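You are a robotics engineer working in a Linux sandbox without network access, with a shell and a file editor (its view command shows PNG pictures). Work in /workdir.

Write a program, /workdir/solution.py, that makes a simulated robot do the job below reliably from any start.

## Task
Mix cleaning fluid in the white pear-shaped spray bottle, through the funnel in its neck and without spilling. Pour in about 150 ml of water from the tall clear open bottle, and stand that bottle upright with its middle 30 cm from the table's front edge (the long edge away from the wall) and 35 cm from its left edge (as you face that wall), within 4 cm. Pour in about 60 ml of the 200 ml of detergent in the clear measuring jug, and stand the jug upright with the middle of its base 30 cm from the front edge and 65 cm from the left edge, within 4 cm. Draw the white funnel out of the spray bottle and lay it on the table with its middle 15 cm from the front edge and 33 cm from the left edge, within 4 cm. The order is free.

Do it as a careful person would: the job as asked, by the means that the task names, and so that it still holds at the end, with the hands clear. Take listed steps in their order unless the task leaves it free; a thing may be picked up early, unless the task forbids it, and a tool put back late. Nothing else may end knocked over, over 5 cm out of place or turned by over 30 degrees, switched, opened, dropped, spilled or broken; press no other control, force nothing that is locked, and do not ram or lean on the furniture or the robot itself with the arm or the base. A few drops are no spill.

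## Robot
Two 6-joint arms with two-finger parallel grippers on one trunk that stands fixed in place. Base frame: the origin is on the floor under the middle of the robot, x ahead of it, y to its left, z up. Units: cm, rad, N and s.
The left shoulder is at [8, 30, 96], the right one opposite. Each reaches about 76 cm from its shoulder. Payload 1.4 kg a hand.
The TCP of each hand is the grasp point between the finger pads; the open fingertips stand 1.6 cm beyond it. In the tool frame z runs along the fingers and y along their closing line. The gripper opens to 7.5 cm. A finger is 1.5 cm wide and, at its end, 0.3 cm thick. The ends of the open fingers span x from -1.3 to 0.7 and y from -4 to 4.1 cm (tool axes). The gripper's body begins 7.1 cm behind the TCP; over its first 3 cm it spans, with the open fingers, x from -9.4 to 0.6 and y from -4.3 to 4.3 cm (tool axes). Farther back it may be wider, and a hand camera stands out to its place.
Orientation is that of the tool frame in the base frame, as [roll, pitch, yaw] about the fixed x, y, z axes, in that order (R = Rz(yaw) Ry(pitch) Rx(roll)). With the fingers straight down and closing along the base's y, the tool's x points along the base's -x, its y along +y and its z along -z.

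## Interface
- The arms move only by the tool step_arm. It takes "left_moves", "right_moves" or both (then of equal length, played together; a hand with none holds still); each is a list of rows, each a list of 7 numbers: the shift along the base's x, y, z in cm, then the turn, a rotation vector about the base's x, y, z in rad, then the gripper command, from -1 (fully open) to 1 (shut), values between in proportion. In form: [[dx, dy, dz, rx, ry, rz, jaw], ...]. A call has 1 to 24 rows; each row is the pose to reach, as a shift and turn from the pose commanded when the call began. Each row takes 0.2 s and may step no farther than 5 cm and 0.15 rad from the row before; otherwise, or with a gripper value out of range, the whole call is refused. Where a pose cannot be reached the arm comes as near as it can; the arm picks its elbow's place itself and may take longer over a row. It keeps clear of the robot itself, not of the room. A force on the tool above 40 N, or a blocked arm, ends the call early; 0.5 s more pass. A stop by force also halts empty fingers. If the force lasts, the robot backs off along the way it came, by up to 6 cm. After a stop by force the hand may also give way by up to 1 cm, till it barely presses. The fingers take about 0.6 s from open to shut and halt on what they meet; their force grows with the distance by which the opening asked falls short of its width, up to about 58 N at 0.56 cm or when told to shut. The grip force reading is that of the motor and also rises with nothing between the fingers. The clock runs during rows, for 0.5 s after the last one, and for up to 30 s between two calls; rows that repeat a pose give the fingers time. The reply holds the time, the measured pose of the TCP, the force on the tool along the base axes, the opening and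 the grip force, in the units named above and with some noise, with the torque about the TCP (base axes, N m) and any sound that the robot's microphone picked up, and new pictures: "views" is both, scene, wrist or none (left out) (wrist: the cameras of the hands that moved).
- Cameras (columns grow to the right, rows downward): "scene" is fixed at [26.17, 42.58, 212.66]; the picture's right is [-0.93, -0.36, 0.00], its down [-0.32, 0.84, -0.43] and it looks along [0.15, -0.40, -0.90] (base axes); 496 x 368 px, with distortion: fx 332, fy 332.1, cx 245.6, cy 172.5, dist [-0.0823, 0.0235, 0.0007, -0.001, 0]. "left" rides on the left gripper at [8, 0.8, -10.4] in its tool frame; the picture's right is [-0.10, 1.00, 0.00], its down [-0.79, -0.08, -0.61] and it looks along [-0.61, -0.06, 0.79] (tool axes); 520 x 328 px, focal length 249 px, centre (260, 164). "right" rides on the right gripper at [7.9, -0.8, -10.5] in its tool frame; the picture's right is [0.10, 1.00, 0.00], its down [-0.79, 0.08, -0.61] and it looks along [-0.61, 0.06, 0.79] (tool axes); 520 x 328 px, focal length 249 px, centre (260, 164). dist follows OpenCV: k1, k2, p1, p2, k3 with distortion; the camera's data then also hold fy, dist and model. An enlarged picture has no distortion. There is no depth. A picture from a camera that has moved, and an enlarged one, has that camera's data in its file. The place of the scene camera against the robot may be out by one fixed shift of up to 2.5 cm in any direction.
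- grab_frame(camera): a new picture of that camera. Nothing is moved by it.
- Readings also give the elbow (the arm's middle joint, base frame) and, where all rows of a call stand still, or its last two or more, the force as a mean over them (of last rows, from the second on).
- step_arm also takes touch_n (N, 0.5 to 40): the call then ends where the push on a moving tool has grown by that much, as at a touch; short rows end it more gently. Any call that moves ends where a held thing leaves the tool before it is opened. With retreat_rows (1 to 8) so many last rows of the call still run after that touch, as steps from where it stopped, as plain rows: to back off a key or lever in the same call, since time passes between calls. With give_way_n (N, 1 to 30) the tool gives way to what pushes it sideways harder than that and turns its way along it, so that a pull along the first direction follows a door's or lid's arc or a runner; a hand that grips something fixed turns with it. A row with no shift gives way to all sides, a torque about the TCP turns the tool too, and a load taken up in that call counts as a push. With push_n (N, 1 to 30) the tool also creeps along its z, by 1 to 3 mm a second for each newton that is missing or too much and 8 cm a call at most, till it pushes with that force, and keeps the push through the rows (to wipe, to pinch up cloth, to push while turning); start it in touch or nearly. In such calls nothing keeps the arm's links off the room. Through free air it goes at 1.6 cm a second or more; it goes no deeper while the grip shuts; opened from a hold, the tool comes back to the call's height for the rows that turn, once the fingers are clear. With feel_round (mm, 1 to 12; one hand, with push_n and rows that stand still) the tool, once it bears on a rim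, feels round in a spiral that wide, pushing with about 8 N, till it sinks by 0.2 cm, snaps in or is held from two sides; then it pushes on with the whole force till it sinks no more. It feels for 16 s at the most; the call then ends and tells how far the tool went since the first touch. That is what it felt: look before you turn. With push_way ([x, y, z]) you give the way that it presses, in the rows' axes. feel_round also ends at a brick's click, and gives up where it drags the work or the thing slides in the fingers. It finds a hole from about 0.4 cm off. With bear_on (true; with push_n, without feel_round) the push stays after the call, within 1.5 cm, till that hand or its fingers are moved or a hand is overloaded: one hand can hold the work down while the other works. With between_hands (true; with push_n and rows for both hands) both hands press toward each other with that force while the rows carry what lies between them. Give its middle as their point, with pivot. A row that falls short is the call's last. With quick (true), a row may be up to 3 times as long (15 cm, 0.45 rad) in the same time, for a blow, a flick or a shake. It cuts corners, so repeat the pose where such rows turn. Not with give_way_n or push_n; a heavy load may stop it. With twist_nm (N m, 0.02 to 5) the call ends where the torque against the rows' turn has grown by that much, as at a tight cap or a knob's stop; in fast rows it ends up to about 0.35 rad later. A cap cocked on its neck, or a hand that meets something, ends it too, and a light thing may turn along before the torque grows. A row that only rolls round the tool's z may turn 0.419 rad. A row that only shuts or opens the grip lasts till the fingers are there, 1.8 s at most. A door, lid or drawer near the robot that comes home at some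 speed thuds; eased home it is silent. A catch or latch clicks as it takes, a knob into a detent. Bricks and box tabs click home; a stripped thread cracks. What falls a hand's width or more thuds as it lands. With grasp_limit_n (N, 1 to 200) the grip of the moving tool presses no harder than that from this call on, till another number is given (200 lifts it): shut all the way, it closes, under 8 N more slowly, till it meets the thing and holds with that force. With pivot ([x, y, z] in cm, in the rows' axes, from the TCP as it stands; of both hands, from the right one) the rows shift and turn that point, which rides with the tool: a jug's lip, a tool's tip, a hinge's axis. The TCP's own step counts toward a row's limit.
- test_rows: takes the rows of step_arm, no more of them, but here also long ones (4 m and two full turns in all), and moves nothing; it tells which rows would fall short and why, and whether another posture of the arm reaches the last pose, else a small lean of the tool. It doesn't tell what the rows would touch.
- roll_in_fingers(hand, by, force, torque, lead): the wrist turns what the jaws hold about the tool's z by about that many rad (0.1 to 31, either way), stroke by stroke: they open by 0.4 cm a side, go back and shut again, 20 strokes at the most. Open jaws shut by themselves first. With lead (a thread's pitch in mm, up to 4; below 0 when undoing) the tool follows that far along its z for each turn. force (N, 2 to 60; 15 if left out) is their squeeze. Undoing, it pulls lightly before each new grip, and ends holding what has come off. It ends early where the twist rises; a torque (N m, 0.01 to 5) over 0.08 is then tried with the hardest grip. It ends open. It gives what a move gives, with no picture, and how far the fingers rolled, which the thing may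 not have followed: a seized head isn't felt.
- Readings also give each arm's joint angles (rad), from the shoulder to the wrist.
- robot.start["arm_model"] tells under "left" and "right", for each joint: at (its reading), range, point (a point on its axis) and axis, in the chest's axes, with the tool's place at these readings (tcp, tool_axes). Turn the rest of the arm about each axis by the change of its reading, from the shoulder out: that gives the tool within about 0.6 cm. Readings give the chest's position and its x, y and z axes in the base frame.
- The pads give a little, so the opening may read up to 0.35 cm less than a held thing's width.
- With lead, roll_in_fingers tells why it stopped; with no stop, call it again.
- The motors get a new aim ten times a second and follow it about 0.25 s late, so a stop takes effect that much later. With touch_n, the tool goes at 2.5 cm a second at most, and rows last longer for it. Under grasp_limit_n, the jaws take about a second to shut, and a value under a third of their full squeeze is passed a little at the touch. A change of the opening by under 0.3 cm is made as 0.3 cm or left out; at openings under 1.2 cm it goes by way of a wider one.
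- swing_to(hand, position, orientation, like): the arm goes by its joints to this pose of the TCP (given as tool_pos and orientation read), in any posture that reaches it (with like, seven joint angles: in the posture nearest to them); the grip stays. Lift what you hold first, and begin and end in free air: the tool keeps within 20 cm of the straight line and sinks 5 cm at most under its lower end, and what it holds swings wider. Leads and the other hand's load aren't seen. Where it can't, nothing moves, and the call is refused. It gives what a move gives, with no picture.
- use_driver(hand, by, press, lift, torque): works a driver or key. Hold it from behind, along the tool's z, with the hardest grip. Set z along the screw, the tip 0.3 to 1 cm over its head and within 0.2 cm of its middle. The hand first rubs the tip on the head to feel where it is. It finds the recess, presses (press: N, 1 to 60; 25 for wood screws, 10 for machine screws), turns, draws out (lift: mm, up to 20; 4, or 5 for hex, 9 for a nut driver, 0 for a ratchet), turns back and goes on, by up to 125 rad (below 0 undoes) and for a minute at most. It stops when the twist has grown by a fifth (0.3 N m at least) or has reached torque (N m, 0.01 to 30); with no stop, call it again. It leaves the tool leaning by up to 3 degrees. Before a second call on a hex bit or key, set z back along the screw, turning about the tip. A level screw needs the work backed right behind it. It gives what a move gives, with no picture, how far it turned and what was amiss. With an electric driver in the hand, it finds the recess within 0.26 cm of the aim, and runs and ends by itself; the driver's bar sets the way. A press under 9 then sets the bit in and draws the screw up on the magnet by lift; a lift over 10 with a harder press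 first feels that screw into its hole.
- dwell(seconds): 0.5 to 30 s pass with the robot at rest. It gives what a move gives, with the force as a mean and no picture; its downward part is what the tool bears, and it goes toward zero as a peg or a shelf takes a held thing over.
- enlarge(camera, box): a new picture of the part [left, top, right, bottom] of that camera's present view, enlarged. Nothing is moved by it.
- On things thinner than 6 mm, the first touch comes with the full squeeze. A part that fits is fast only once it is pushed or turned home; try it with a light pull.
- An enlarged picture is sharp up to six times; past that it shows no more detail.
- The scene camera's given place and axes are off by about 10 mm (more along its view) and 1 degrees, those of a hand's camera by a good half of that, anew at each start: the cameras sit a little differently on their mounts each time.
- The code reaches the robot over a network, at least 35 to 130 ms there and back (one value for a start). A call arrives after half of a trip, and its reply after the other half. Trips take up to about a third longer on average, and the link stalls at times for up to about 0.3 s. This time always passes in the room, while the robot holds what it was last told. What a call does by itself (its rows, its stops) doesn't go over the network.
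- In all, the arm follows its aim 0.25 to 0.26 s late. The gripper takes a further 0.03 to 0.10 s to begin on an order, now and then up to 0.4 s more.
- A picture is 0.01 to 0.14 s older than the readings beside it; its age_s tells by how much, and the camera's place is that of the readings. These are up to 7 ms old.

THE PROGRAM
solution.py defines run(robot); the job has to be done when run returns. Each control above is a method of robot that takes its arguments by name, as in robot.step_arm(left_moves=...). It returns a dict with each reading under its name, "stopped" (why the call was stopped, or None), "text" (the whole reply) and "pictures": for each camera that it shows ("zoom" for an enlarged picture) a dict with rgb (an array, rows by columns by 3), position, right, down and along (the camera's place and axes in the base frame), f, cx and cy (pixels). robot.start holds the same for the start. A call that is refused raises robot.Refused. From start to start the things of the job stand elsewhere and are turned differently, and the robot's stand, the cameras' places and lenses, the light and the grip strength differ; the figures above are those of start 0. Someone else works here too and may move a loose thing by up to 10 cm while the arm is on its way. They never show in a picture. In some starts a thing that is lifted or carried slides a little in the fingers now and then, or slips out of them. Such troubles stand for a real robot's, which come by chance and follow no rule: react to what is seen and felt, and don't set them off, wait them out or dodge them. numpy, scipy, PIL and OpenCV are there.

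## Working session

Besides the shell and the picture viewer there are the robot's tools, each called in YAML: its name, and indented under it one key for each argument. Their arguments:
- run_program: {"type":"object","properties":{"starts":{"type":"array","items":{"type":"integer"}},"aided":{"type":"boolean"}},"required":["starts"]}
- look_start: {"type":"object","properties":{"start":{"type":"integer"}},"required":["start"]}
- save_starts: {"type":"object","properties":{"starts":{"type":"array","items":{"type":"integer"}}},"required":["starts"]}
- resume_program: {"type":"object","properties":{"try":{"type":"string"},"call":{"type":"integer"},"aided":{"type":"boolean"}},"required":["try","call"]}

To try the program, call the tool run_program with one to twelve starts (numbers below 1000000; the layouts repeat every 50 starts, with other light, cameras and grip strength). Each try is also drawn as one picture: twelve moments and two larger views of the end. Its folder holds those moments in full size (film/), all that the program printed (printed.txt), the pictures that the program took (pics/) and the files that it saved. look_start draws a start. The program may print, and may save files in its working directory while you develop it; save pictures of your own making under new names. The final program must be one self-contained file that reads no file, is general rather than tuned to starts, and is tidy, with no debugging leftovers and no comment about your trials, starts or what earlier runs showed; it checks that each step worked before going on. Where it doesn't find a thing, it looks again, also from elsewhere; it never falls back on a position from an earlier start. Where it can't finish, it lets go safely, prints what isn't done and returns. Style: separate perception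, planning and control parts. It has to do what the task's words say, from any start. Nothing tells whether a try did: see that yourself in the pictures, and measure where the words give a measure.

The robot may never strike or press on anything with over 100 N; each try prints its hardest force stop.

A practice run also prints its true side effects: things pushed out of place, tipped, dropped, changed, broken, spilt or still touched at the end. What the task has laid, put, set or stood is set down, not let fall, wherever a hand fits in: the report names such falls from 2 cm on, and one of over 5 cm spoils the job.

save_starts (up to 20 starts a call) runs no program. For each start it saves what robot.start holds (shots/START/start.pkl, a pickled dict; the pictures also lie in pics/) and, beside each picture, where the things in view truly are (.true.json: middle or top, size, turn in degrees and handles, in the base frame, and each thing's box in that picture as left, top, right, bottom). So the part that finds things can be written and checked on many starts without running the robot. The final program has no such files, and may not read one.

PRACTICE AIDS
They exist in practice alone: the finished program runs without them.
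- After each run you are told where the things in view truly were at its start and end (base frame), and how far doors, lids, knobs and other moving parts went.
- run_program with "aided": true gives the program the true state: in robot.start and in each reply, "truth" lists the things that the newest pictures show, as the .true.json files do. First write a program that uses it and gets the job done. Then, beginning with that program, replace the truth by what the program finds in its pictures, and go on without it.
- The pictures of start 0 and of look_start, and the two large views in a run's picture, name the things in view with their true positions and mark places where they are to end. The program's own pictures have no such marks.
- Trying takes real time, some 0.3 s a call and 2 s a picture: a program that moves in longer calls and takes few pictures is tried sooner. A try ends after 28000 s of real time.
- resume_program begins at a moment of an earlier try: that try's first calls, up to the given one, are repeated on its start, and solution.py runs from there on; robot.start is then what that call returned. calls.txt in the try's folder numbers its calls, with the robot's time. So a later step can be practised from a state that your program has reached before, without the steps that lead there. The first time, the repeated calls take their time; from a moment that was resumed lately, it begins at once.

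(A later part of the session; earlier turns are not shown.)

View /workdir/dev/m.png

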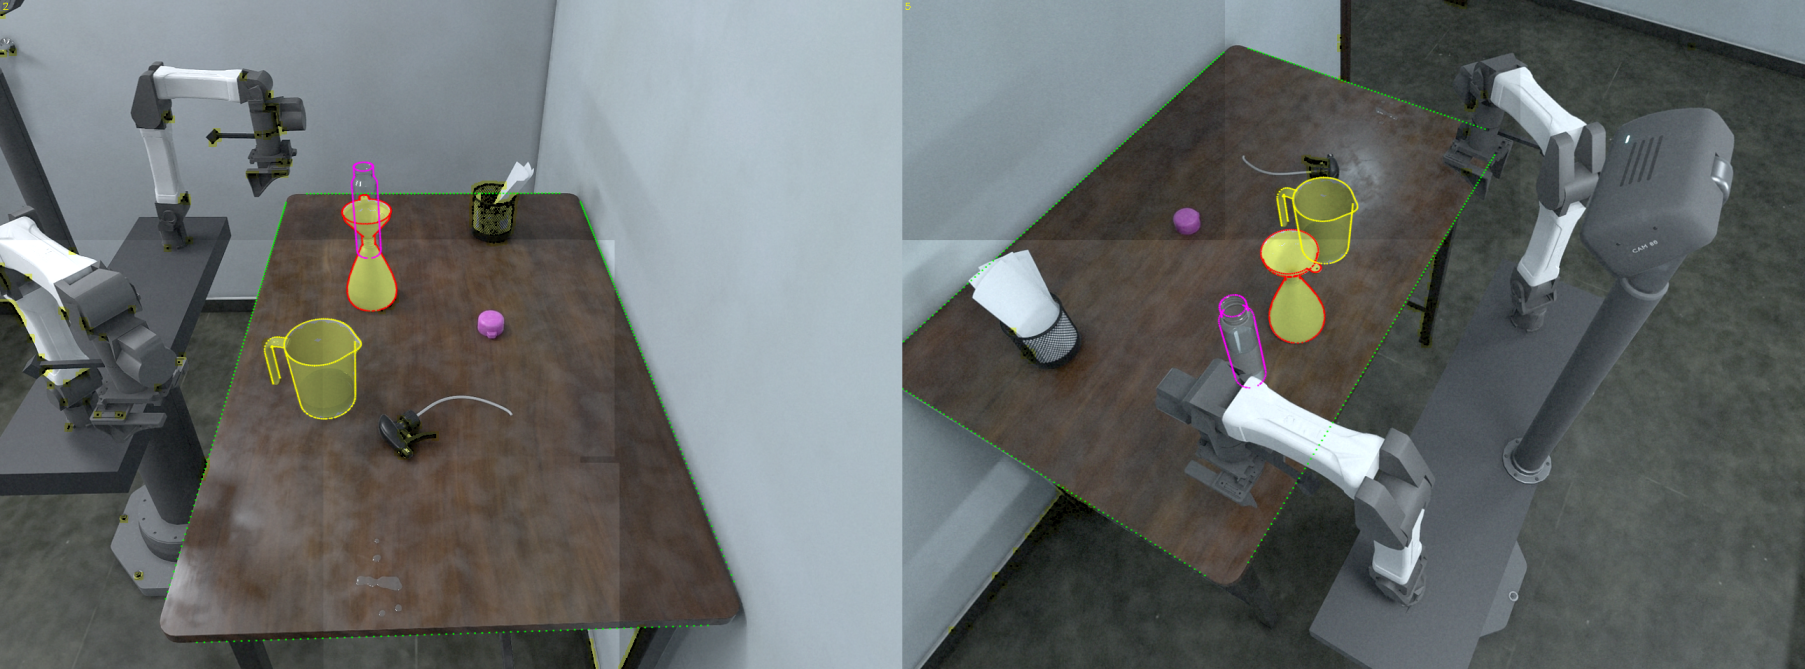

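```bash
cd /workdir && ls dev dev/src runs && cat dev/src/10_geometry.py dev/src/20_shapes.py
```

```text
dev:
__pycache__
core.py
last.sh
lib.py
lst.py
m.png
m2.png
mJ.png
mS.png
mW.png
mont.py
par.json
rect.py
shapefit.py
src
t_scene.py
tile.py

dev/src:
10_geometry.py
20_shapes.py
25_things.py
30_vision.py
34_scene.py

runs:
003_start10
004_start0
005_start0
006_start0
007_start12
008_start1
008_start25
009_start7
010_start11
010_start14
010_start15
010_start18
010_start2
010_start20
010_start27
010_start38
010_start4
010_start5
010_start6
010_start9
"""Mix cleaning fluid in a spray bottle: pour water and detergent through the funnel, then clear it away.

Parts: geometry, models, perception, planning, control, and the job itself.
Lengths are in cm, volumes in ml, forces in N, angles in rad; a pose is a 4 x 4 matrix.
"""
import itertools

import cv2
import numpy as np
from scipy import ndimage
from scipy.spatial.transform import Rotation

# ----------------------------------------------------------------------------------------------
# Geometry
# ----------------------------------------------------------------------------------------------

DEG = np.pi / 180
UP = np.array([0.0, 0.0, 1.0])


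def unit(v):
    return v / (np.linalg.norm(v, axis=-1, keepdims=True) + 1e-12)


def wrap(angle):
    return (angle + np.pi) % (2 * np.pi) - np.pi


def heading(angle):
    """The level unit vector(s) at this angle from the x axis."""
    angle = np.asarray(angle, float)
    return np.stack([np.cos(angle), np.sin(angle), np.zeros_like(angle)], -1)


def bearing(v):
    return np.arctan2(v[..., 1], v[..., 0])


def make_pose(position=(0, 0, 0), rotvec=(0, 0, 0)):
    pose = np.eye(4)
    pose[:3, :3] = cv2.Rodrigues(np.asarray(rotvec, float))[0]
    pose[:3, 3] = position
    return pose


def shift(x=0.0, y=0.0, z=0.0):
    return make_pose((x, y, z))


def turn(x=0.0, y=0.0, z=0.0):
    return make_pose(rotvec=(x, y, z))


def inverse(pose):
    return np.linalg.inv(pose)


def apply(pose, points):
    """Points (n, 3) or one point, moved by one pose or by each of a stack of poses."""
    points = np.asarray(points, float)
    if points.ndim == 1:
        return pose[..., :3, :3] @ points + pose[..., :3, 3]
    return points @ np.swapaxes(pose[..., :3, :3], -1, -2) + pose[..., None, :3, 3]


def nudge(step, centre):
    """The motion that turns by step[3:6] about the centre and shifts by step[0:3]."""
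    pose = make_pose(rotvec=step[3:6])
    pose[:3, 3] = centre + step[:3] - pose[:3, :3] @ centre
    return pose


def difference(pose, origin):
    """Shift and rotation vector from one pose to another, in the axes both are given in."""
    rotvec = Rotation.from_matrix(pose[:3, :3] @ origin[:3, :3].T).as_rotvec()
    return np.r_[pose[:3, 3] - origin[:3, 3], rotvec]


def tilt_of(pose):
    return np.arccos(np.clip(pose[2, 2], -1, 1))


def between(start, end, step=2.0, angle=0.08):
    """Evenly spaced poses on the straight way from start (left out) to end."""
    change = difference(end, start)
    count = int(np.ceil(max(np.linalg.norm(change[:3]) / step, np.linalg.norm(change[3:]) / angle, 1)))
    parts = np.linspace(0, 1, count + 1)[1:, None]
    poses = np.tile(np.eye(4), (count, 1, 1))
    poses[:, :3, :3] = Rotation.from_rotvec(parts * change[3:]).as_matrix() @ start[:3, :3]
    poses[:, :3, 3] = start[:3, 3] + parts * change[:3]
    return poses


def resample(points, spacing):
    """A polyline with its points evenly spaced."""
    points = np.asarray(points, float)
    length = np.r_[0, np.cumsum(np.linalg.norm(np.diff(points, axis=0), axis=1))]
    at = np.linspace(0, length[-1], max(2, int(round(length[-1] / spacing)) + 1))
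    return np.stack([np.interp(at, length, column) for column in points.T], -1)


def lattice(*axes):
    return np.stack(np.meshgrid(*axes, indexing="ij"), -1).reshape(-1, len(axes))


def span(half, step):
    count = int(round(half / step))
    return np.arange(-count, count + 1) * step
# ----------------------------------------------------------------------------------------------
# Models: outlines of the things
#
# An outline is a function from the eye's place to the points and tangents of the edges seen from
# there, all in the thing's own frame: the origin lies under its axis and z points up.
# ----------------------------------------------------------------------------------------------

SPACING = 0.35


def curve(points, spacing=SPACING):
    """An edge that is seen from everywhere."""
    points = resample(points, spacing)
    tangents = unit(np.gradient(points, axis=0))
    return lambda eye: (points, tangents)


def ring(radius, height):
    return curve(radius * heading(np.linspace(0, 2 * np.pi, 90)) + height * UP)


def revolved(profile, opaque=False):
    """The silhouette of a solid of revolution, whose profile lists (radius, height) from below."""
    fine = ndimage.gaussian_filter1d(resample(profile, 0.01), 8, axis=0, mode="nearest")[30:-30]
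    radius, height = fine.T
    inward, outward = unit(np.gradient(fine, axis=0)).T

    def outline(eye):
        cosine = (radius + inward * (eye[2] - height) / np.maximum(outward, 1e-6)) / np.hypot(*eye[:2])
        seen = np.abs(cosine) < 1
        angle = np.arccos(np.clip(cosine, -1, 1))
        steps = np.hypot(0.01, radius * np.gradient(angle)) * seen
        picks = np.unique(np.searchsorted(np.cumsum(steps), np.arange(SPACING / 2, steps.sum(), SPACING)))
        radial = heading(bearing(eye) + np.r_[angle[picks], -angle[picks]])
        picks = np.r_[picks, picks]
        points = radius[picks, None] * radial + height[picks, None] * UP
        rays = unit(eye - points)
        tangents = unit(np.cross(outward[picks, None] * radial - inward[picks, None] * UP, rays))
        if opaque:
            probes = points + np.arange(1.0, 22.0)[:, None, None] * rays
            walls = np.interp(probes[..., 2], height, radius, left=0, right=0)
            clear = (np.hypot(probes[..., 0], probes[..., 1]) > walls - 0.1).all(0)
            points, tangents = points[clear], tangents[clear]
        return points, tangents

    return outline


def bent_bar(path, thickness, width):
    """The silhouette of an oval bar along a path of (x, z) points; its width lies along y."""
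    path = ndimage.gaussian_filter1d(resample(path, SPACING), 1, axis=0, mode="nearest")
    middle = np.insert(path, 1, 0, axis=1)
    along = unit(np.gradient(middle, axis=0))
    wide = np.array([0, width / 2, 0])
    thick = np.cross(along, [0, thickness / 2, 0])

    def outline(eye):
        side = unit(np.cross(along, eye - middle))
        share = unit(np.stack([(side * thick).sum(1), side @ wide], -1))
        reach = share[:, :1] * thick + share[:, 1:] * wide
        return np.r_[middle + reach, middle - reach], np.r_[along, along]

    return outline


def joined(*outlines):
    return lambda eye: tuple(map(np.concatenate, zip(*(outline(eye) for outline in outlines))))
```

```bash
cd /workdir && cat dev/src/25_things.py dev/src/30_vision.py dev/src/34_scene.py
```

```text
def jug_rim():
    angle = np.linspace(-np.pi, np.pi, 361)
    return curve((5.97 + spout_bulge(angle))[:, None] * heading(angle) + 14.47 * UP)


def spout_bulge(angle):
    """How far the jug's rim stands out at this angle from its spout."""
    return np.interp(np.abs(angle) / DEG, [0, 4, 8, 14, 20, 28, 36], [1.22, 1.14, 0.96, 0.61, 0.29, 0.07, 0])


def funnel_rim(height):
    """The funnel's rim with its tab, which points along x. From below, the cone hides the far side."""
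    tab = np.r_[[[4.75, -1, 0]], [5.72, 0, 0] + 0.96 * heading(np.linspace(-1.8, 1.8, 20)), [[4.75, 1, 0]]]
    whole = joined(curve(4.87 * heading(np.linspace(0.25, 2 * np.pi - 0.25, 80)) + height * UP),
                   curve(tab + height * UP, 0.2))

    def outline(eye):
        points, tangents = whole(eye)
        seen = (eye[2] > height) | (((eye - points) * points)[:, :2].sum(1) > 0)
        return points[seen], tangents[seen]

    return outline


def column(*levels):
    """Balls (x, y, z, radius) on the axis, from (height, radius) pairs."""
    return np.array([(0, 0, height, radius) for height, radius in levels], float)


def wreath(distance, height, radius, count):
    centres = distance * heading(np.arange(count) * 2 * np.pi / count) + height * UP
    return np.c_[centres, np.full(count, radius)]


def place_balls(pose, balls):
    centres = apply(pose, balls[:, :3])
    return np.concatenate([centres, np.broadcast_to(balls[:, 3:], centres[..., :1].shape)], -1)


class Thing:
    """What is known of a thing beforehand: its outline, and balls that fill it, for keeping clear."""

    def __init__(self, name, height, balls, body, outline=None):
        self.name = name
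        self.middle = height / 2 * UP
        self.balls = balls
        self.body = body                    # the part of the outline that is the same all round
        self.outline = outline or body
        self.round = outline is None


class Vessel(Thing):
    """A thing that is poured from, over a lip on its +x side."""

    def __init__(self, name, height, balls, body, outline, bore, lip, bulge=None):
        super().__init__(name, height, balls, body, outline)
        self.bore = np.array(bore, float)   # (inner radius, height) from the floor up
        self.lip = np.array(lip, float)
        size = 0.2
        cells = lattice(span(7.2, size), span(6, size), np.arange(self.bore[0, 1] + size / 2, height, size))
        wall = self.radius_at(cells[:, 2]) + (bulge(cells) if bulge else 0)
        inside = cells[np.hypot(cells[:, 0], cells[:, 1]) < wall]
        self._strips, counts = np.unique(inside[:, ::2], axis=0, return_counts=True)
        self._volumes = counts * size ** 3
        self._size = size

    def radius_at(self, height):
        return np.interp(height, self.bore[:, 1], self.bore[:, 0])

    def volume_under(self, point, tilt):
        """What the vessel holds, tipped toward its lip, with the surface through this point."""
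        depth = (point[::2] - self._strips) @ [-np.sin(tilt), np.cos(tilt)]
        return float(self._volumes @ np.clip(depth / self._size + 0.5, 0, 1))

    def tilt_keeping(self, volume):
        """The tilt at which just this much stays in."""
        tilts = np.arange(100, 10, -1) * DEG
        return float(np.interp(volume, [self.volume_under(self.lip, tilt) for tilt in tilts], tilts))


TABLE_HEIGHT = 92.0
TABLE_DEPTH, TABLE_WIDTH, TABLE_THICKNESS = 81.0, 120.0, 2.5

FUNNEL_SEAT = 12.6      # height of the funnel's tip in the spray bottle
FUNNEL_HEIGHT = 9.7
FUNNEL_CONE = [(1.08, 3.95), (4.6, 8.55), (4.66, 9.55)]
FUNNEL_BALLS = np.r_[column((0.6, 0.7), (2, 0.8), (3.4, 1.1), (5.5, 2.0)), wreath(2.3, 7.3, 1.4, 8),
                     wreath(3.9, 8.8, 1.1, 16), [[5.8, 0, 9.3, 0.9]]]
FUNNEL = Thing("funnel", FUNNEL_HEIGHT, FUNNEL_BALLS, None,
               joined(revolved([(0, 0), (0.5, 0), (0.72, 3.2)] + FUNNEL_CONE, True), funnel_rim(FUNNEL_HEIGHT)))

SPRAYER_WALL = revolved([(0, 0), (4.22, 0), (4.89, 0.5), (5.25, 1.2), (5.4, 2.2), (5.32, 3.5), (4.68, 6), (3.57, 9),
                         (2.35, 12), (1.76, 13.5), (1.33, 14.2), (1.33, 16.5)]
                        + [(radius, height + FUNNEL_SEAT) for radius, height in FUNNEL_CONE], True)
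SPRAYER_BALLS = column((3, 5.6), (7, 4.3), (10, 3.2), (12.8, 2.2), (15.3, 1.7))
SPRAYER = Thing("spray bottle", FUNNEL_SEAT + FUNNEL_HEIGHT,
                np.r_[SPRAYER_BALLS, place_balls(shift(z=FUNNEL_SEAT), FUNNEL_BALLS)],
                joined(SPRAYER_WALL, ring(4.87, FUNNEL_SEAT + FUNNEL_HEIGHT)),
                joined(SPRAYER_WALL, funnel_rim(FUNNEL_SEAT + FUNNEL_HEIGHT)))

BOTTLE = Vessel("water bottle", 22.9,
                np.r_[column(*((height, 3.05) for height in np.linspace(3, 18.4, 8))),
                      wreath(1.9, 1, 1.2, 6), wreath(1.3, 22.1, 1.0, 6)],
                joined(revolved([(0, 0), (2.42, 0), (2.75, 0.17), (2.87, 0.55), (2.87, 19.0), (2.17, 20.3),
                                 (2.12, 22.9), (0, 22.9)]), ring(2.11, 22.85)), None,
                bore=[(2.75, 0.3), (2.75, 19.0), (1.98, 20.3), (1.98, 22.9)], lip=(2.0, 0, 22.9))

JUG_WALL = revolved([(0, 0), (4.75, 0), (5.05, 0.35), (5.95, 14.2)])
JUG_HANDLE = [(-6.2, 13.27), (-7.75, 13.38), (-8.45, 13.24), (-9.05, 12.83), (-9.46, 12.22), (-9.6, 11.5), (-9.3, 3.4)]
JUG = Vessel("measuring jug", 14.5,
             np.r_[wreath(3.6, 1.6, 1.9, 10), wreath(3.4, 5, 2.3, 8), wreath(3.6, 9, 2.3, 8),
                   wreath(4.5, 13, 1.7, 14), [[6.2, 0, 13.7, 1.0], [-7.3, 0, 13.2, 1.2]],
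                   [(-9.4, 0, height, 1.2) for height in np.linspace(3.8, 12.5, 6)]],
             joined(JUG_WALL, ring(5.97, 14.47)), joined(JUG_WALL, jug_rim(), bent_bar(JUG_HANDLE, 1.1, 2.15)),
             bore=[(4.85, 0.3), (5.77, 14.5)], lip=(7.0, 0, 14.5),
             bulge=lambda cells: spout_bulge(bearing(cells)) * np.clip((cells[:, 2] - 10.5) / 4, 0, 1))


def table_outline(eye):
    """The table's silhouette. Its frame lies at the front left corner of the top; x points to the wall."""
    corners = np.array([(0, 0, 0), (0, -TABLE_WIDTH, 0), (TABLE_DEPTH, -TABLE_WIDTH, 0), (TABLE_DEPTH, 0, 0)])
    edges = []
    for start, end in zip(corners, np.roll(corners, -1, 0)):
        along = unit(end - start)
        drop = TABLE_THICKNESS * UP * (np.cross(along, UP) @ (eye - start) > 0)
        edges.append(curve([start + 5 * along - drop, end - 5 * along - drop], 1.0))
    return joined(*edges)(eye)
# ----------------------------------------------------------------------------------------------
# Perception: fitting outlines to pictures
# ----------------------------------------------------------------------------------------------


class Picture:
    """An undistorted picture, its pinhole camera and its edges."""

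    def __init__(self, rgb, focal, centre):
        self.rgb = np.asarray(rgb, np.float32)
        self.focal = focal
        self.centre = np.asarray(centre, float)
        self.hidden = np.zeros(self.rgb.shape[:2], np.uint8)
        smooth = cv2.GaussianBlur(self.rgb, (0, 0), 0.9)
        dx, dy = (cv2.Sobel(smooth, cv2.CV_32F, a, 1 - a, scale=1 / 8) for a in (1, 0))
        self.tensor = np.stack([(dx * dx).sum(2), (dx * dy).sum(2), (dy * dy).sum(2)], -1)
        self.grain = float(np.median(self.tensor[::3, ::3, 0] + self.tensor[::3, ::3, 2])) + 0.05
        self._fields = {}

    def project(self, points):
        """Pixels of points given in the camera's frame."""
        return self.centre + self.focal * points[..., :2] / np.maximum(points[..., 2:], 0.1)

    def shows(self, pixels):
        rows, columns = self.hidden.shape
        x, y = np.rint(pixels[..., 0]).astype(int), np.rint(pixels[..., 1]).astype(int)
        inside = (x > 2) & (x < columns - 3) & (y > 2) & (y < rows - 3)
        return inside & (self.hidden[y * inside, x * inside] == 0)

    def hide(self, corners, margin):
        """Leaves out of all fits what lies behind a convex body, given in the camera's frame."""
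        hull = cv2.convexHull(np.rint(np.clip(self.project(corners), -9000, 9000)).astype(np.int32))
        cv2.fillConvexPoly(self.hidden, hull, 1)
        cv2.polylines(self.hidden, [hull], True, 1, 2 * margin)

    def field(self, blur):
        """Edge directions as vectors of twice the angle, of length near 1 on any clear edge."""
        if blur not in self._fields:
            xx, xy, yy = np.moveaxis(cv2.GaussianBlur(self.tensor, (0, 0), 0.6), -1, 0)
            field = np.stack([xx - yy, 2 * xy], -1) / (xx + yy + 5 * self.grain)[..., None]
            self._fields[blur] = cv2.GaussianBlur(field, (0, 0), blur) if blur else field
        return self._fields[blur]


def sample(image, pixels):
    """The image's values at pixels of shape (n, m, 2)."""
    pixels = pixels.astype(np.float32)
    return cv2.remap(image, pixels[..., 0], pixels[..., 1], cv2.INTER_LINEAR, borderMode=cv2.BORDER_REPLICATE)


def trace(picture, poses, points, tangents):
    """Pixels and normals of edge points, for poses of the thing in the camera's frame."""
    pixels = picture.project(apply(poses, points))
    along = unit(picture.project(apply(poses, points + 0.05 * tangents)) - pixels)
    return pixels, along[..., ::-1] * [1, -1]


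def agreement(picture, outline, poses, blur=0):
    """For each of some nearby poses in the camera's frame, the share (to 1) of the outline that lies on edges."""
    points, tangents = outline(inverse(poses[len(poses) // 2])[:3, 3])
    if blur:
        points, tangents = points[::2], tangents[::2]
    scores = []
    for part in np.array_split(poses, len(poses) // 1500 + 1):
        pixels, normals = trace(picture, part, points, tangents)
        field = sample(picture.field(blur), pixels)
        x, y = normals[..., 0], normals[..., 1]
        match = np.maximum(field[..., 0] * (x * x - y * y) + field[..., 1] * 2 * x * y, -0.3)
        shown = picture.shows(pixels)
        scores.append((match * shown).sum(1) / (0.9 * shown.sum(1) + 0.1 * len(points)))
    return np.concatenate(scores)


def nearest_edges(picture, pixels, normals, reach):
    """How far along each normal the likeliest edge lies, and how much it is to be trusted."""
    steps = np.arange(-reach - 1, reach + 1.25, 0.5)
    probes = pixels[:, None] + steps[:, None] * normals[:, None]
    aside = (normals[:, ::-1] * [1.5, -1.5])[:, None]
    xx, xy, yy = np.moveaxis(sum(sample(picture.tensor, probes + k * aside) for k in (-1, 0, 1)) / 3, -1, 0)
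    x, y = normals[:, :1], normals[:, 1:]
    across = np.maximum(xx * x * x + 2 * xy * x * y + yy * y * y, 0)
    trust = np.maximum(2 * across - xx - yy, 0) / (xx + yy + 5 * picture.grain)
    strength = ndimage.gaussian_filter1d(np.sqrt(across), 0.8, axis=1)
    before, at, after = strength[:, :-2], strength[:, 1:-1], strength[:, 2:]
    steps, trust = steps[1:-1], trust[:, 1:-1] * ((at >= before) & (at > after))
    best = np.arange(len(pixels)), (trust * at ** 0.25 * np.exp(-(steps / reach) ** 2)).argmax(1)
    fraction = (after - before)[best] / np.maximum((2 * at - before - after)[best], 1e-6) / 4
    return steps[best[1]] + np.clip(fraction, -0.25, 0.25), trust[best] ** 2 * picture.shows(pixels)


def refine(sightings, start, spread, reaches=(8, 5, 3, 2, 2)):
    """Pulls outlines onto the edges of pictures.

    sightings maps the unknowns to a list of (picture, outline, pose in the camera's frame); the
    unknowns are expected within their spread of zero. Returns them and the agreement reached.
    """
    values, spread = np.array(start, float), np.asarray(spread, float)
    for reach in reaches:
        matches = []
        for picture, outline, pose in sightings(values):
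            points, tangents = outline(inverse(pose)[:3, 3])
            pixels, normals = trace(picture, pose, points, tangents)
            offsets, trust = nearest_edges(picture, pixels, normals, reach)
            matches.append((points, pixels + offsets[:, None] * normals, normals, trust))
        trust = np.concatenate([match[3] for match in matches])

        def misses(guess):
            return np.concatenate([((picture.project(apply(pose, points)) - edges) * normals).sum(1)
                                   for (picture, _, pose), (points, edges, normals, _)
                                   in zip(sightings(guess), matches)])

        miss = misses(values)
        slopes = np.stack([(misses(values + 0.01 * step) - miss) / 0.01 for step in np.diag(spread)], 1)
        step = np.zeros(len(values))
        for _ in range(4):
            weights = trust / (1 + ((miss + slopes @ step) / (0.4 * reach)) ** 2) / (1.5 + 0.3 * reach) ** 2
            weighted = slopes.T * weights
            step = np.linalg.solve(weighted @ slopes + np.eye(len(values)), -weighted @ miss - values / spread)
        values += step * spread
    return values, np.mean([agreement(picture, outline, pose[None])[0] for picture, outline, pose in sightings(values)])


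def best_apart(scores, places, count, distance):
    """Indices of the best scores whose places lie at least this far from each other."""
    scores, chosen = scores.copy(), []
    while len(chosen) < count and np.isfinite(scores.max()):
        chosen.append(scores.argmax())
        scores[np.linalg.norm(places - places[chosen[-1]], axis=1) < distance] = -np.inf
    return chosen
# ----------------------------------------------------------------------------------------------
# Perception: the scene camera
# ----------------------------------------------------------------------------------------------


class Trouble(Exception):
    """A step did not work."""


def camera_pose(data):
    pose = make_pose(data["position"])
    pose[:3, :3] = Rotation.from_matrix(np.c_[data["right"], data["down"], data["along"]]).as_matrix()
    return pose


def standing(places):
    """Poses of a thing upright on the table, from rows of (x, y, yaw)."""
    places = np.atleast_2d(places)
    poses = np.tile(shift(z=TABLE_HEIGHT), (len(places), 1, 1))
    poses[:, :2, 3] = places[:, :2]
    poses[:, :3, 0], poses[:, :3, 1] = heading(places[:, 2]), heading(places[:, 2] + np.pi / 2)
    return poses


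class SceneCamera:
    """The fixed camera. The table's edges put its pose right; then it finds what stands on the table."""

    ZOOM = 2.6

    def __init__(self, robot):
        self.robot = robot
        self.data = robot.start["pictures"]["scene"]
        self.pose = camera_pose(self.data)
        self.size = np.array(self.data["rgb"].shape[1::-1])
        self.centre = np.array([self.data["cx"], self.data["cy"]])

    def _enlarge(self, corner, size):
        box = [int(value) for value in np.r_[corner, corner + size]]
        return self.robot.enlarge(camera="scene", box=box)["pictures"]["zoom"]

    def panorama(self):
        """The whole view, put together from nine enlarged pictures."""
        size = tuple(int(side) for side in self.size * self.ZOOM)
        focal, centre = self.data["f"] * self.ZOOM, self.centre * self.ZOOM
        rgb, missing = np.zeros((size[1], size[0], 3), np.uint8), np.ones(size[::-1], np.uint8)
        for corner in lattice([0, 0.32, 0.64], [0, 0.32, 0.64]):
            part = self._enlarge(corner * self.size, 0.36 * self.size)
            scale = focal / part["f"]
            warp = np.c_[scale * np.eye(2), centre - scale * np.array([part["cx"], part["cy"]])]
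            filled = cv2.erode((part["rgb"].max(2) > 0).astype(np.uint8), np.ones((3, 3)), borderValue=0)
            fresh = cv2.warpAffine(filled, warp, size, flags=cv2.INTER_NEAREST) * missing > 0
            rgb[fresh] = cv2.warpAffine(np.asarray(part["rgb"], np.uint8), warp, size)[fresh]
            missing[fresh] = 0
        picture = Picture(rgb, focal, centre)
        picture.hidden = cv2.dilate(missing, np.ones((9, 9)))
        return picture

    def close_up(self, point, half):
        """An enlarged picture that reaches this far to each side of the point."""
        local = apply(inverse(self.pose), point)
        ray = local[:2] / local[2]
        pixel = self.centre + self.data["f"] * ray * (1 + self.data.get("dist", [0])[0] * ray @ ray)
        size = self.size * min(1.0, 2 * half * self.data["f"] / local[2] / self.size[1])
        part = self._enlarge(np.clip(pixel - size / 2, 0, self.size - size), size)
        return Picture(part["rgb"], part["f"], (part["cx"], part["cy"]))

    def find_table(self, panorama):
        """The pose of the table's front left corner. Also corrects the camera's own pose."""
        small = cv2.resize(panorama.rgb, None, fx=1 / 3, fy=1 / 3, interpolation=cv2.INTER_AREA) + 6
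        warmth = 150 * np.log(small[..., :1] / small[..., 1:2])
        coarse = Picture(np.dstack([warmth, warmth, 20 * np.log(small[..., 1:2])]),
                         panorama.focal / 3, (panorama.centre - 1) / 3)
        coarse.hidden = cv2.dilate(cv2.resize(panorama.hidden, small.shape[1::-1]), np.ones((5, 5)))
        given = camera_pose(self.data)
        places = lattice(np.arange(15, 55, 1.0), np.arange(5, 85, 1.0), [0])
        scores = agreement(coarse, table_outline, inverse(given) @ standing(places), 3)
        spread = [1.5] * 3 + [1.2 * DEG] * 3 + [500, 500, 0.3 * DEG]

        def seen_in(picture):
            return lambda x: [(picture, table_outline, inverse(nudge(x, given[:3, 3]) @ given) @ standing(x[6:])[0])]

        fits = [refine(seen_in(coarse), np.r_[np.zeros(6), places[i]], spread, (12, 8, 5, 3, 2))
                for i in best_apart(scores, places, 5, 3)]
        values, quality = max(fits, key=lambda fit: fit[1])
        if quality < 0.4:
            raise Trouble("the table's edges were not found")
        values, _ = refine(seen_in(panorama), values, spread, (4, 3, 2))
        self.pose = nudge(values, given[:3, 3]) @ given
        return standing(values[6:])[0]

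    def mask(self, picture, balls):
        """Leaves out of the fits what these balls cover."""
        centres = apply(inverse(self.pose), balls[:, :3])
        for pixel, radius in zip(picture.project(centres), picture.focal * balls[:, 3] / centres[:, 2]):
            cv2.circle(picture.hidden, (int(pixel[0]), int(pixel[1])), int(radius), 1, -1)

    def find(self, picture, thing, spots):
        """The best place for the thing, upright on one of these (x, y) spots, and how well it fits."""
        view = inverse(self.pose)
        places = np.c_[spots, np.zeros(len(spots))]
        blocks = np.unique((spots - spots.min(0)) // 16, axis=0, return_inverse=True)[1].ravel()
        scores = np.zeros(len(places))
        for block in range(blocks.max() + 1):
            scores[blocks == block] = agreement(picture, thing.body, view @ standing(places[blocks == block]), 1.5)
        spread = [3, 3, 0.25, 0.6 * DEG, 0.6 * DEG, 20 * DEG]

        def settle(pose, outline, reaches):
            values, quality = refine(lambda x: [(picture, outline, view @ nudge(x, pose[:3, 3]) @ pose)],
                                     np.zeros(6), spread, reaches)
            return nudge(values, pose[:3, 3]) @ pose, quality

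        fits = []
        for index in best_apart(scores, places, 8, 1.2):
            pose, quality = settle(standing(places[index])[0], thing.body, (6, 4, 2))
            if not thing.round:
                turned = pose @ np.array([turn(z=angle) for angle in np.arange(0, 360, 3) * DEG])
                marks = [agreement(picture, thing.outline, view @ each[None])[0] for each in turned]
                pose, quality = settle(turned[np.argmax(marks)], thing.outline, (3, 2))
            fits.append((pose, quality))
            if quality > 0.75:
                break
        pose, quality = max(fits, key=lambda fit: fit[1])
        middle, eye = apply(pose, thing.middle), self.pose[:3, 3]
        middle = eye + (middle - eye) * (TABLE_HEIGHT + thing.middle[2] - eye[2]) / (middle - eye)[2]
        return standing([*middle[:2], bearing(pose[:3, 0])])[0], quality
```

```bash
cd /workdir && cat dev/lib.py dev/core.py dev/t_scene.py; cat solution.py
```

```text
import numpy as np, pickle
from scipy.spatial.transform import Rotation as Rot
UP=np.array([0,0,1.])
def rv(v): return Rot.from_rotvec(v).as_matrix()
def logR(R): return Rot.from_matrix(R).as_rotvec()
def toolR(az,pitch,roll=0.):
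    """az, pitch(down), roll in degrees"""
    a,p=np.radians(az),np.radians(pitch)
    z=np.array([np.cos(a)*np.cos(p),np.sin(a)*np.cos(p),-np.sin(p)]); y=np.array([-np.sin(a),np.cos(a),0])
    return np.c_[np.cross(y,z),y,z]@rv([0,0,np.radians(roll)])
def ik(side,p,R):
    base=np.array([6,30 if side=='left' else -30,96.])
    w=np.array(p)-16.62*R[:,2]-4.4*R[:,0]-base
    az=np.arctan2(w[1],w[0]); e=np.array([np.cos(az),np.sin(az),0]); n=np.array([-e[1],e[0],0])
    z=R[:,2]; q5=np.arcsin(np.clip(z@n,-1,1)); el=np.arctan2(z[2],z@e)
    u=np.cos(el)*e+np.sin(el)*UP; x0=np.cross(n,u)
    q6=np.arctan2(np.cross(x0,R[:,0])@z,x0@R[:,0])
    r=w@e-2-7.4*np.cos(el); h=w[2]-7.4*np.sin(el); d=np.hypot(r,h)
    a,b=26.4,25.23
    c=(d*d-a*a-b*b)/(2*a*b); bend=np.arccos(np.clip(c,-1,1))
    q2=np.arctan2(r,h)-np.arctan2(b*np.sin(bend),a+b*np.cos(bend)); q3=bend+0.24; q4=np.pi/2-q2-q3-el
    m=min(1.536-abs(q4),1.536-abs(q5),2.059-abs(q6),3.054-q3,q2+1.536,(a+b-d)/15)
    return np.array([az,q2,q3,q4,q5,q6]),m
def fk(side,q):
    az,q2,q3,q4,q5,q6=q
    P1=np.array([6,30 if side=='left' else -30,96.]); e=np.array([np.cos(az),np.sin(az),0]); n=np.array([-e[1],e[0],0])
    d=lambda a:np.sin(a)*e+np.cos(a)*UP
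    P2=P1+2*e; P3=P2+26.4*d(q2); P4=P3+25.23*d(q2+q3-0.24); u=d(q2+q3+q4); P5=P4+7.4*u
    x0=np.cross(n,u); z=np.cos(q5)*u+np.sin(q5)*n; x=rv(z*q6)@x0
    return P5+16.62*z+4.4*x,np.c_[x,np.cross(z,x),z],np.array([P1,P2,P3,P4,P5,P5]),np.array([UP,n,n,n,-x0,z])
def torque(side,q,com):
    p,R,P,A=fk(side,q)
    return (A*np.cross(p+R@com-P,-UP)).sum(1)/100
KP=np.array([80,80,80,10,10,10.])
class Bot:
    def __init__(s,robot):
        s.r=robot; s.last=robot.start; s.jaw={'left':-1.,'right':-1.}; s.log=[]
        s.cmd={h:s.pose(h) for h in('left','right')}; s.raw=dict(s.cmd); s.moves=[]; s.W={'left':0,'right':0}; s.com={'left':np.zeros(3),'right':np.zeros(3)}
    def pose(s,h):
        return np.array(s.last[h+'_tool_pos']),Rot.from_euler('xyz',s.last[h+'_orientation']).as_matrix()
    def note(s,r):
        if 'left_tool_pos' in r or 'right_tool_pos' in r: s.last={**s.last,**r}
        if r.get('stopped'): print('STOP',r['stopped'])
        return r
    def go(s,h,p,R,jaw=None,v=3.,w=0.1,hold=0,**kw):
        p0,R0=s.cmd[h]; p=np.array(p,float); d=p-p0; t=logR(R@R0.T)
        if jaw is not None: s.jaw[h]=jaw
        n=int(max(1,np.ceil(np.linalg.norm(d)/v),np.ceil(np.linalg.norm(t)/w)))
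        return s.path(h,[(p0+d*k/n,rv(t*k/n)@R0) for k in list(range(1,n+1))+[n]*hold],**kw)
    def comp(s,h,p,R,W):
        if W==0: return p,R
        q,m=ik(h,p,R); return fk(h,q-W*torque(h,q,s.com[h])/KP)[:2]
    def defl(s,h):
        q=ik(h,*s.pose(h))[0]; return q-ik(h,*s.raw[h])[0],torque(h,q,s.com[h])
    def path(s,h,poses,W=None,**kw):
        W0=s.W[h]; W=W0 if W is None else W; s.W[h]=W
        raws=[s.comp(h,p,R,W0+(W-W0)*(k+1)/len(poses)) for k,(p,R) in enumerate(poses)]
        for i in range(0,len(poses),24):
            p0,R0=s.raw[h]; ch=poses[i:i+24]; rw=raws[i:i+24]
            rows=[[*map(float,p-p0),*map(float,logR(R@R0.T)),float(s.jaw[h])] for p,R in rw]
            r=s.note(s.r.step_arm(**{h+'_moves':rows},**kw)); s.cmd[h]=ch[-1]; s.raw[h]=rw[-1]
            s.moves.append(dict(h=h,raw=s.raw[h],cmd=s.cmd[h],pose=s.pose(h),F=r[h+'_ft_force'],M=r[h+'_moment'],mf=r.get(h+'_mean force'),W=s.W[h],t=r['t'],w=r[h+'_gripper_width']))
            if r.get('stopped'):
                s.raw[h]=s.cmd[h]=s.pose(h); break
        return r
    def err(s,h):
        p,R=s.pose(h); return (p-s.cmd[h][0]).round(2),np.degrees(logR(R@s.cmd[h][1].T)).round(2)
    def keep(s,tag,r,cam):
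        pic=list(r['pictures'].values())[0]
        s.log.append(dict(tag=tag,cam=cam,pic=pic,truth=r.get('truth'),read={k:v for k,v in s.last.items() if k not in('pictures','truth','text')}))
        return pic
    def frame(s,cam,tag=''):
        return s.keep(tag,s.r.grab_frame(camera=cam),cam)
    def zoom(s,cam,pic,P,half,tag=''):
        d=np.array(P)-pic['position']; z=d@pic['along']
        u,v=pic['cx']+pic['f']*(d@pic['right'])/z,pic['cy']+pic['f']*(d@pic['down'])/z
        H,W=pic['rgb'].shape[:2]; hh=min(pic['f']*half/z,H/2); hw=hh*W/H
        u=np.clip(u,hw,W-hw); v=np.clip(v,hh,H-hh)
        return s.keep(tag,s.r.enlarge(camera=cam,box=[int(u-hw),int(v-hh),int(u+hw),int(v+hh)]),cam)
    def truth(s): return {t['name']:t for t in s.log[-1]['truth']}
    def save(s): pickle.dump(s.log,open('log.pkl','wb')); pickle.dump(s.moves,open('moves.pkl','wb'))
    def tr(s,n):
        t=s.truth().get(n); return t and (t['centre'],t.get('yaw'),t.get('tilt'),t.get('foot_top_z'),t.get('handles'))
import glob,pickle,json,os
for _f in sorted(glob.glob('/workdir/dev/src/*.py')): exec(compile(open(_f).read(),_f,'exec'))
np.set_printoptions(precision=2,suppress=True,linewidth=200)
def P_(d): return Picture(d['rgb'],d['f'],(d['cx'],d['cy']))
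def campose(d):
    T=np.eye(4); U,_,V=np.linalg.svd(np.c_[d['right'],d['down'],d['along']]); T[:3,:3]=U@V; T[:3,3]=d['position']; return T
def truth(s):
    t={}
    for c in ('left','right','scene'): t.update({x['name']:x for x in json.load(open(f'/workdir/shots/{s%50}/pics/000_{c}.true.json'))['things']})
    j=t['measuring jug']; a=j['yaw']*DEG
    return dict(W=shift(*t['water bottle']['centre'][:2],92),S=shift(*t['spray bottle']['centre'][:2],92)@turn(z=t['funnel']['yaw']*DEG+np.pi),
      J=shift(*j['centre'][:2],92)@turn(z=a+np.pi)@shift(1.35),T=np.array(t['brown table']['top']))
def draw(pic,items,k=1,text='',crop=None):
    im=pic.rgb[:,:,::-1]; im=(np.clip(im/np.percentile(im,99.7),0,1)**.7*255).astype('u1'); im[pic.hidden>0,0]//=2
    im=cv2.resize(im,None,fx=k,fy=k,interpolation=cv2.INTER_CUBIC)
    for (o,T),c in zip(items,[(0,255,0),(0,0,255),(0,255,255),(255,0,255)]*9):
        px=pic.project(apply(T,o(inverse(T)[:3,3])[0]))
        for u in (px+.5)*k-.5:
            if np.abs(u).max()<9999: cv2.circle(im,tuple(int(x) for x in np.rint(u*8)),5,c,-1,cv2.LINE_AA,3)
    if crop:
        c=((px.min(0)+px.max(0))/2*k); im=cv2.getRectSubPix(im,crop,tuple(map(float,c)))
    cv2.putText(im,text,(3,13),0,.45,(0,255,255)); return im
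def sheet(ims,n,out='/workdir/dev/m.png',k=1):
    H=max(i.shape[0] for i in ims); W=max(i.shape[1] for i in ims)
    ims=[cv2.copyMakeBorder(i,0,H-i.shape[0],0,W-i.shape[1],0) for i in ims]
    while len(ims)%n: ims.append(ims[0]*0)
    cv2.imwrite(out,cv2.resize(np.vstack([np.hstack(ims[i:i+n]) for i in range(0,len(ims),n)]),None,fx=k,fy=k,interpolation=cv2.INTER_AREA))
def logs(pat):
    for d in sorted(glob.glob('/workdir/runs/'+pat),key=lambda d:(d.split('/')[-1][:3],int(d.split('start')[1].split('_')[0]))):
        if os.path.exists(d+'/log.pkl'): yield int(d.split('start')[1].split('_')[0]),pickle.load(open(d+'/log.pkl','rb'))
import sys,time; sys.path.insert(0,'/workdir/dev')
from core import *
class Fake:
    def __init__(s,st,L): s.start=pickle.load(open(f'/workdir/shots/{st}/start.pkl','rb')); s.t=iter([e['pic'] for e in L if e['tag']=='tile'])
    def enlarge(s,**k): return {'pictures':{'zoom':next(s.t)}}
ims=[]
for s,L in logs('010*'):
    t0=time.time(); cam=SceneCamera(Fake(s,L)); pan=cam.panorama(); T=cam.find_table(pan); tr=truth(s); V=inverse(cam.pose)
    et=T[:2,3]-(tr['T'][:2]+[-40.5,60]); out='%2d table err %s q %.2f dz %.1f'%(s,et,agreement(pan,table_outline,(V@T)[None])[0],cam.pose[2,3]-cam.data['position'][2])
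    items=[(table_outline,V@T)]
    spots=T[:2,3]+lattice(np.arange(1,50,.5),np.arange(-110,-2,.5))
    for n,th in(('S',SPRAYER),('J',JUG),('W',BOTTLE)):
        p,q=cam.find(pan,th,spots); d=difference(p,tr[n]); out+=' | %s %s %4.0f q %.2f'%(n,d[:2]-et,d[5]/DEG*(n!='W'),q); items.append((th.outline,V@p))
        spots=spots[np.linalg.norm(spots-p[:2,3],axis=1)>7]
        if n!='W': cam.mask(pan,place_balls(p,th.balls))
        out+='/%.2f'%cam.find(pan,th,spots)[1]
    print(out,'%.1fs'%(time.time()-t0)); ims.append(draw(pan,items,1,str(s)))
sheet([ims[i] for i in(0,2)],2,k=.7)
import sys,time; sys.path.insert(0,'/workdir/dev')
from lib import *
def run(robot):
    b=Bot(robot)
    T={t['name']:t for t in robot.start['truth']}
    W,S,J=[np.array(T[n]['centre']) for n in('water bottle','spray bottle','measuring jug')]
    sc=robot.start['pictures']['scene']
    for v in(0,118,236):
        for u in(0,159,318): b.keep('tile',robot.enlarge(camera='scene',box=[u,v,u+178,v+132]),'scene')
    for n,P in zip('WSJ',(W,S+[0,0,3],J)): b.zoom('scene',sc,P,13,n)
    h='left'
    b.go(h,[34,30,110],toolR(0,15),hold=1); p=b.frame(h,'cal')
    az=np.degrees(np.arctan2(W[1]-30,W[0]-6))
    b.go(h,W-toolR(az,0)[:,2]*14+[0,0,3],toolR(az,20),hold=1); b.frame(h,'hW')
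    h='right'
    b.go(h,[30,-42,112],toolR(-10,15),hold=1); p=b.frame(h,'cal')
    az=np.degrees(np.arctan2(J[1]+30,J[0]-6))
    b.go(h,J-toolR(az,0)[:,2]*10+[0,-5,13],toolR(az,45),hold=1); b.frame(h,'hJ')
    b.save()
```

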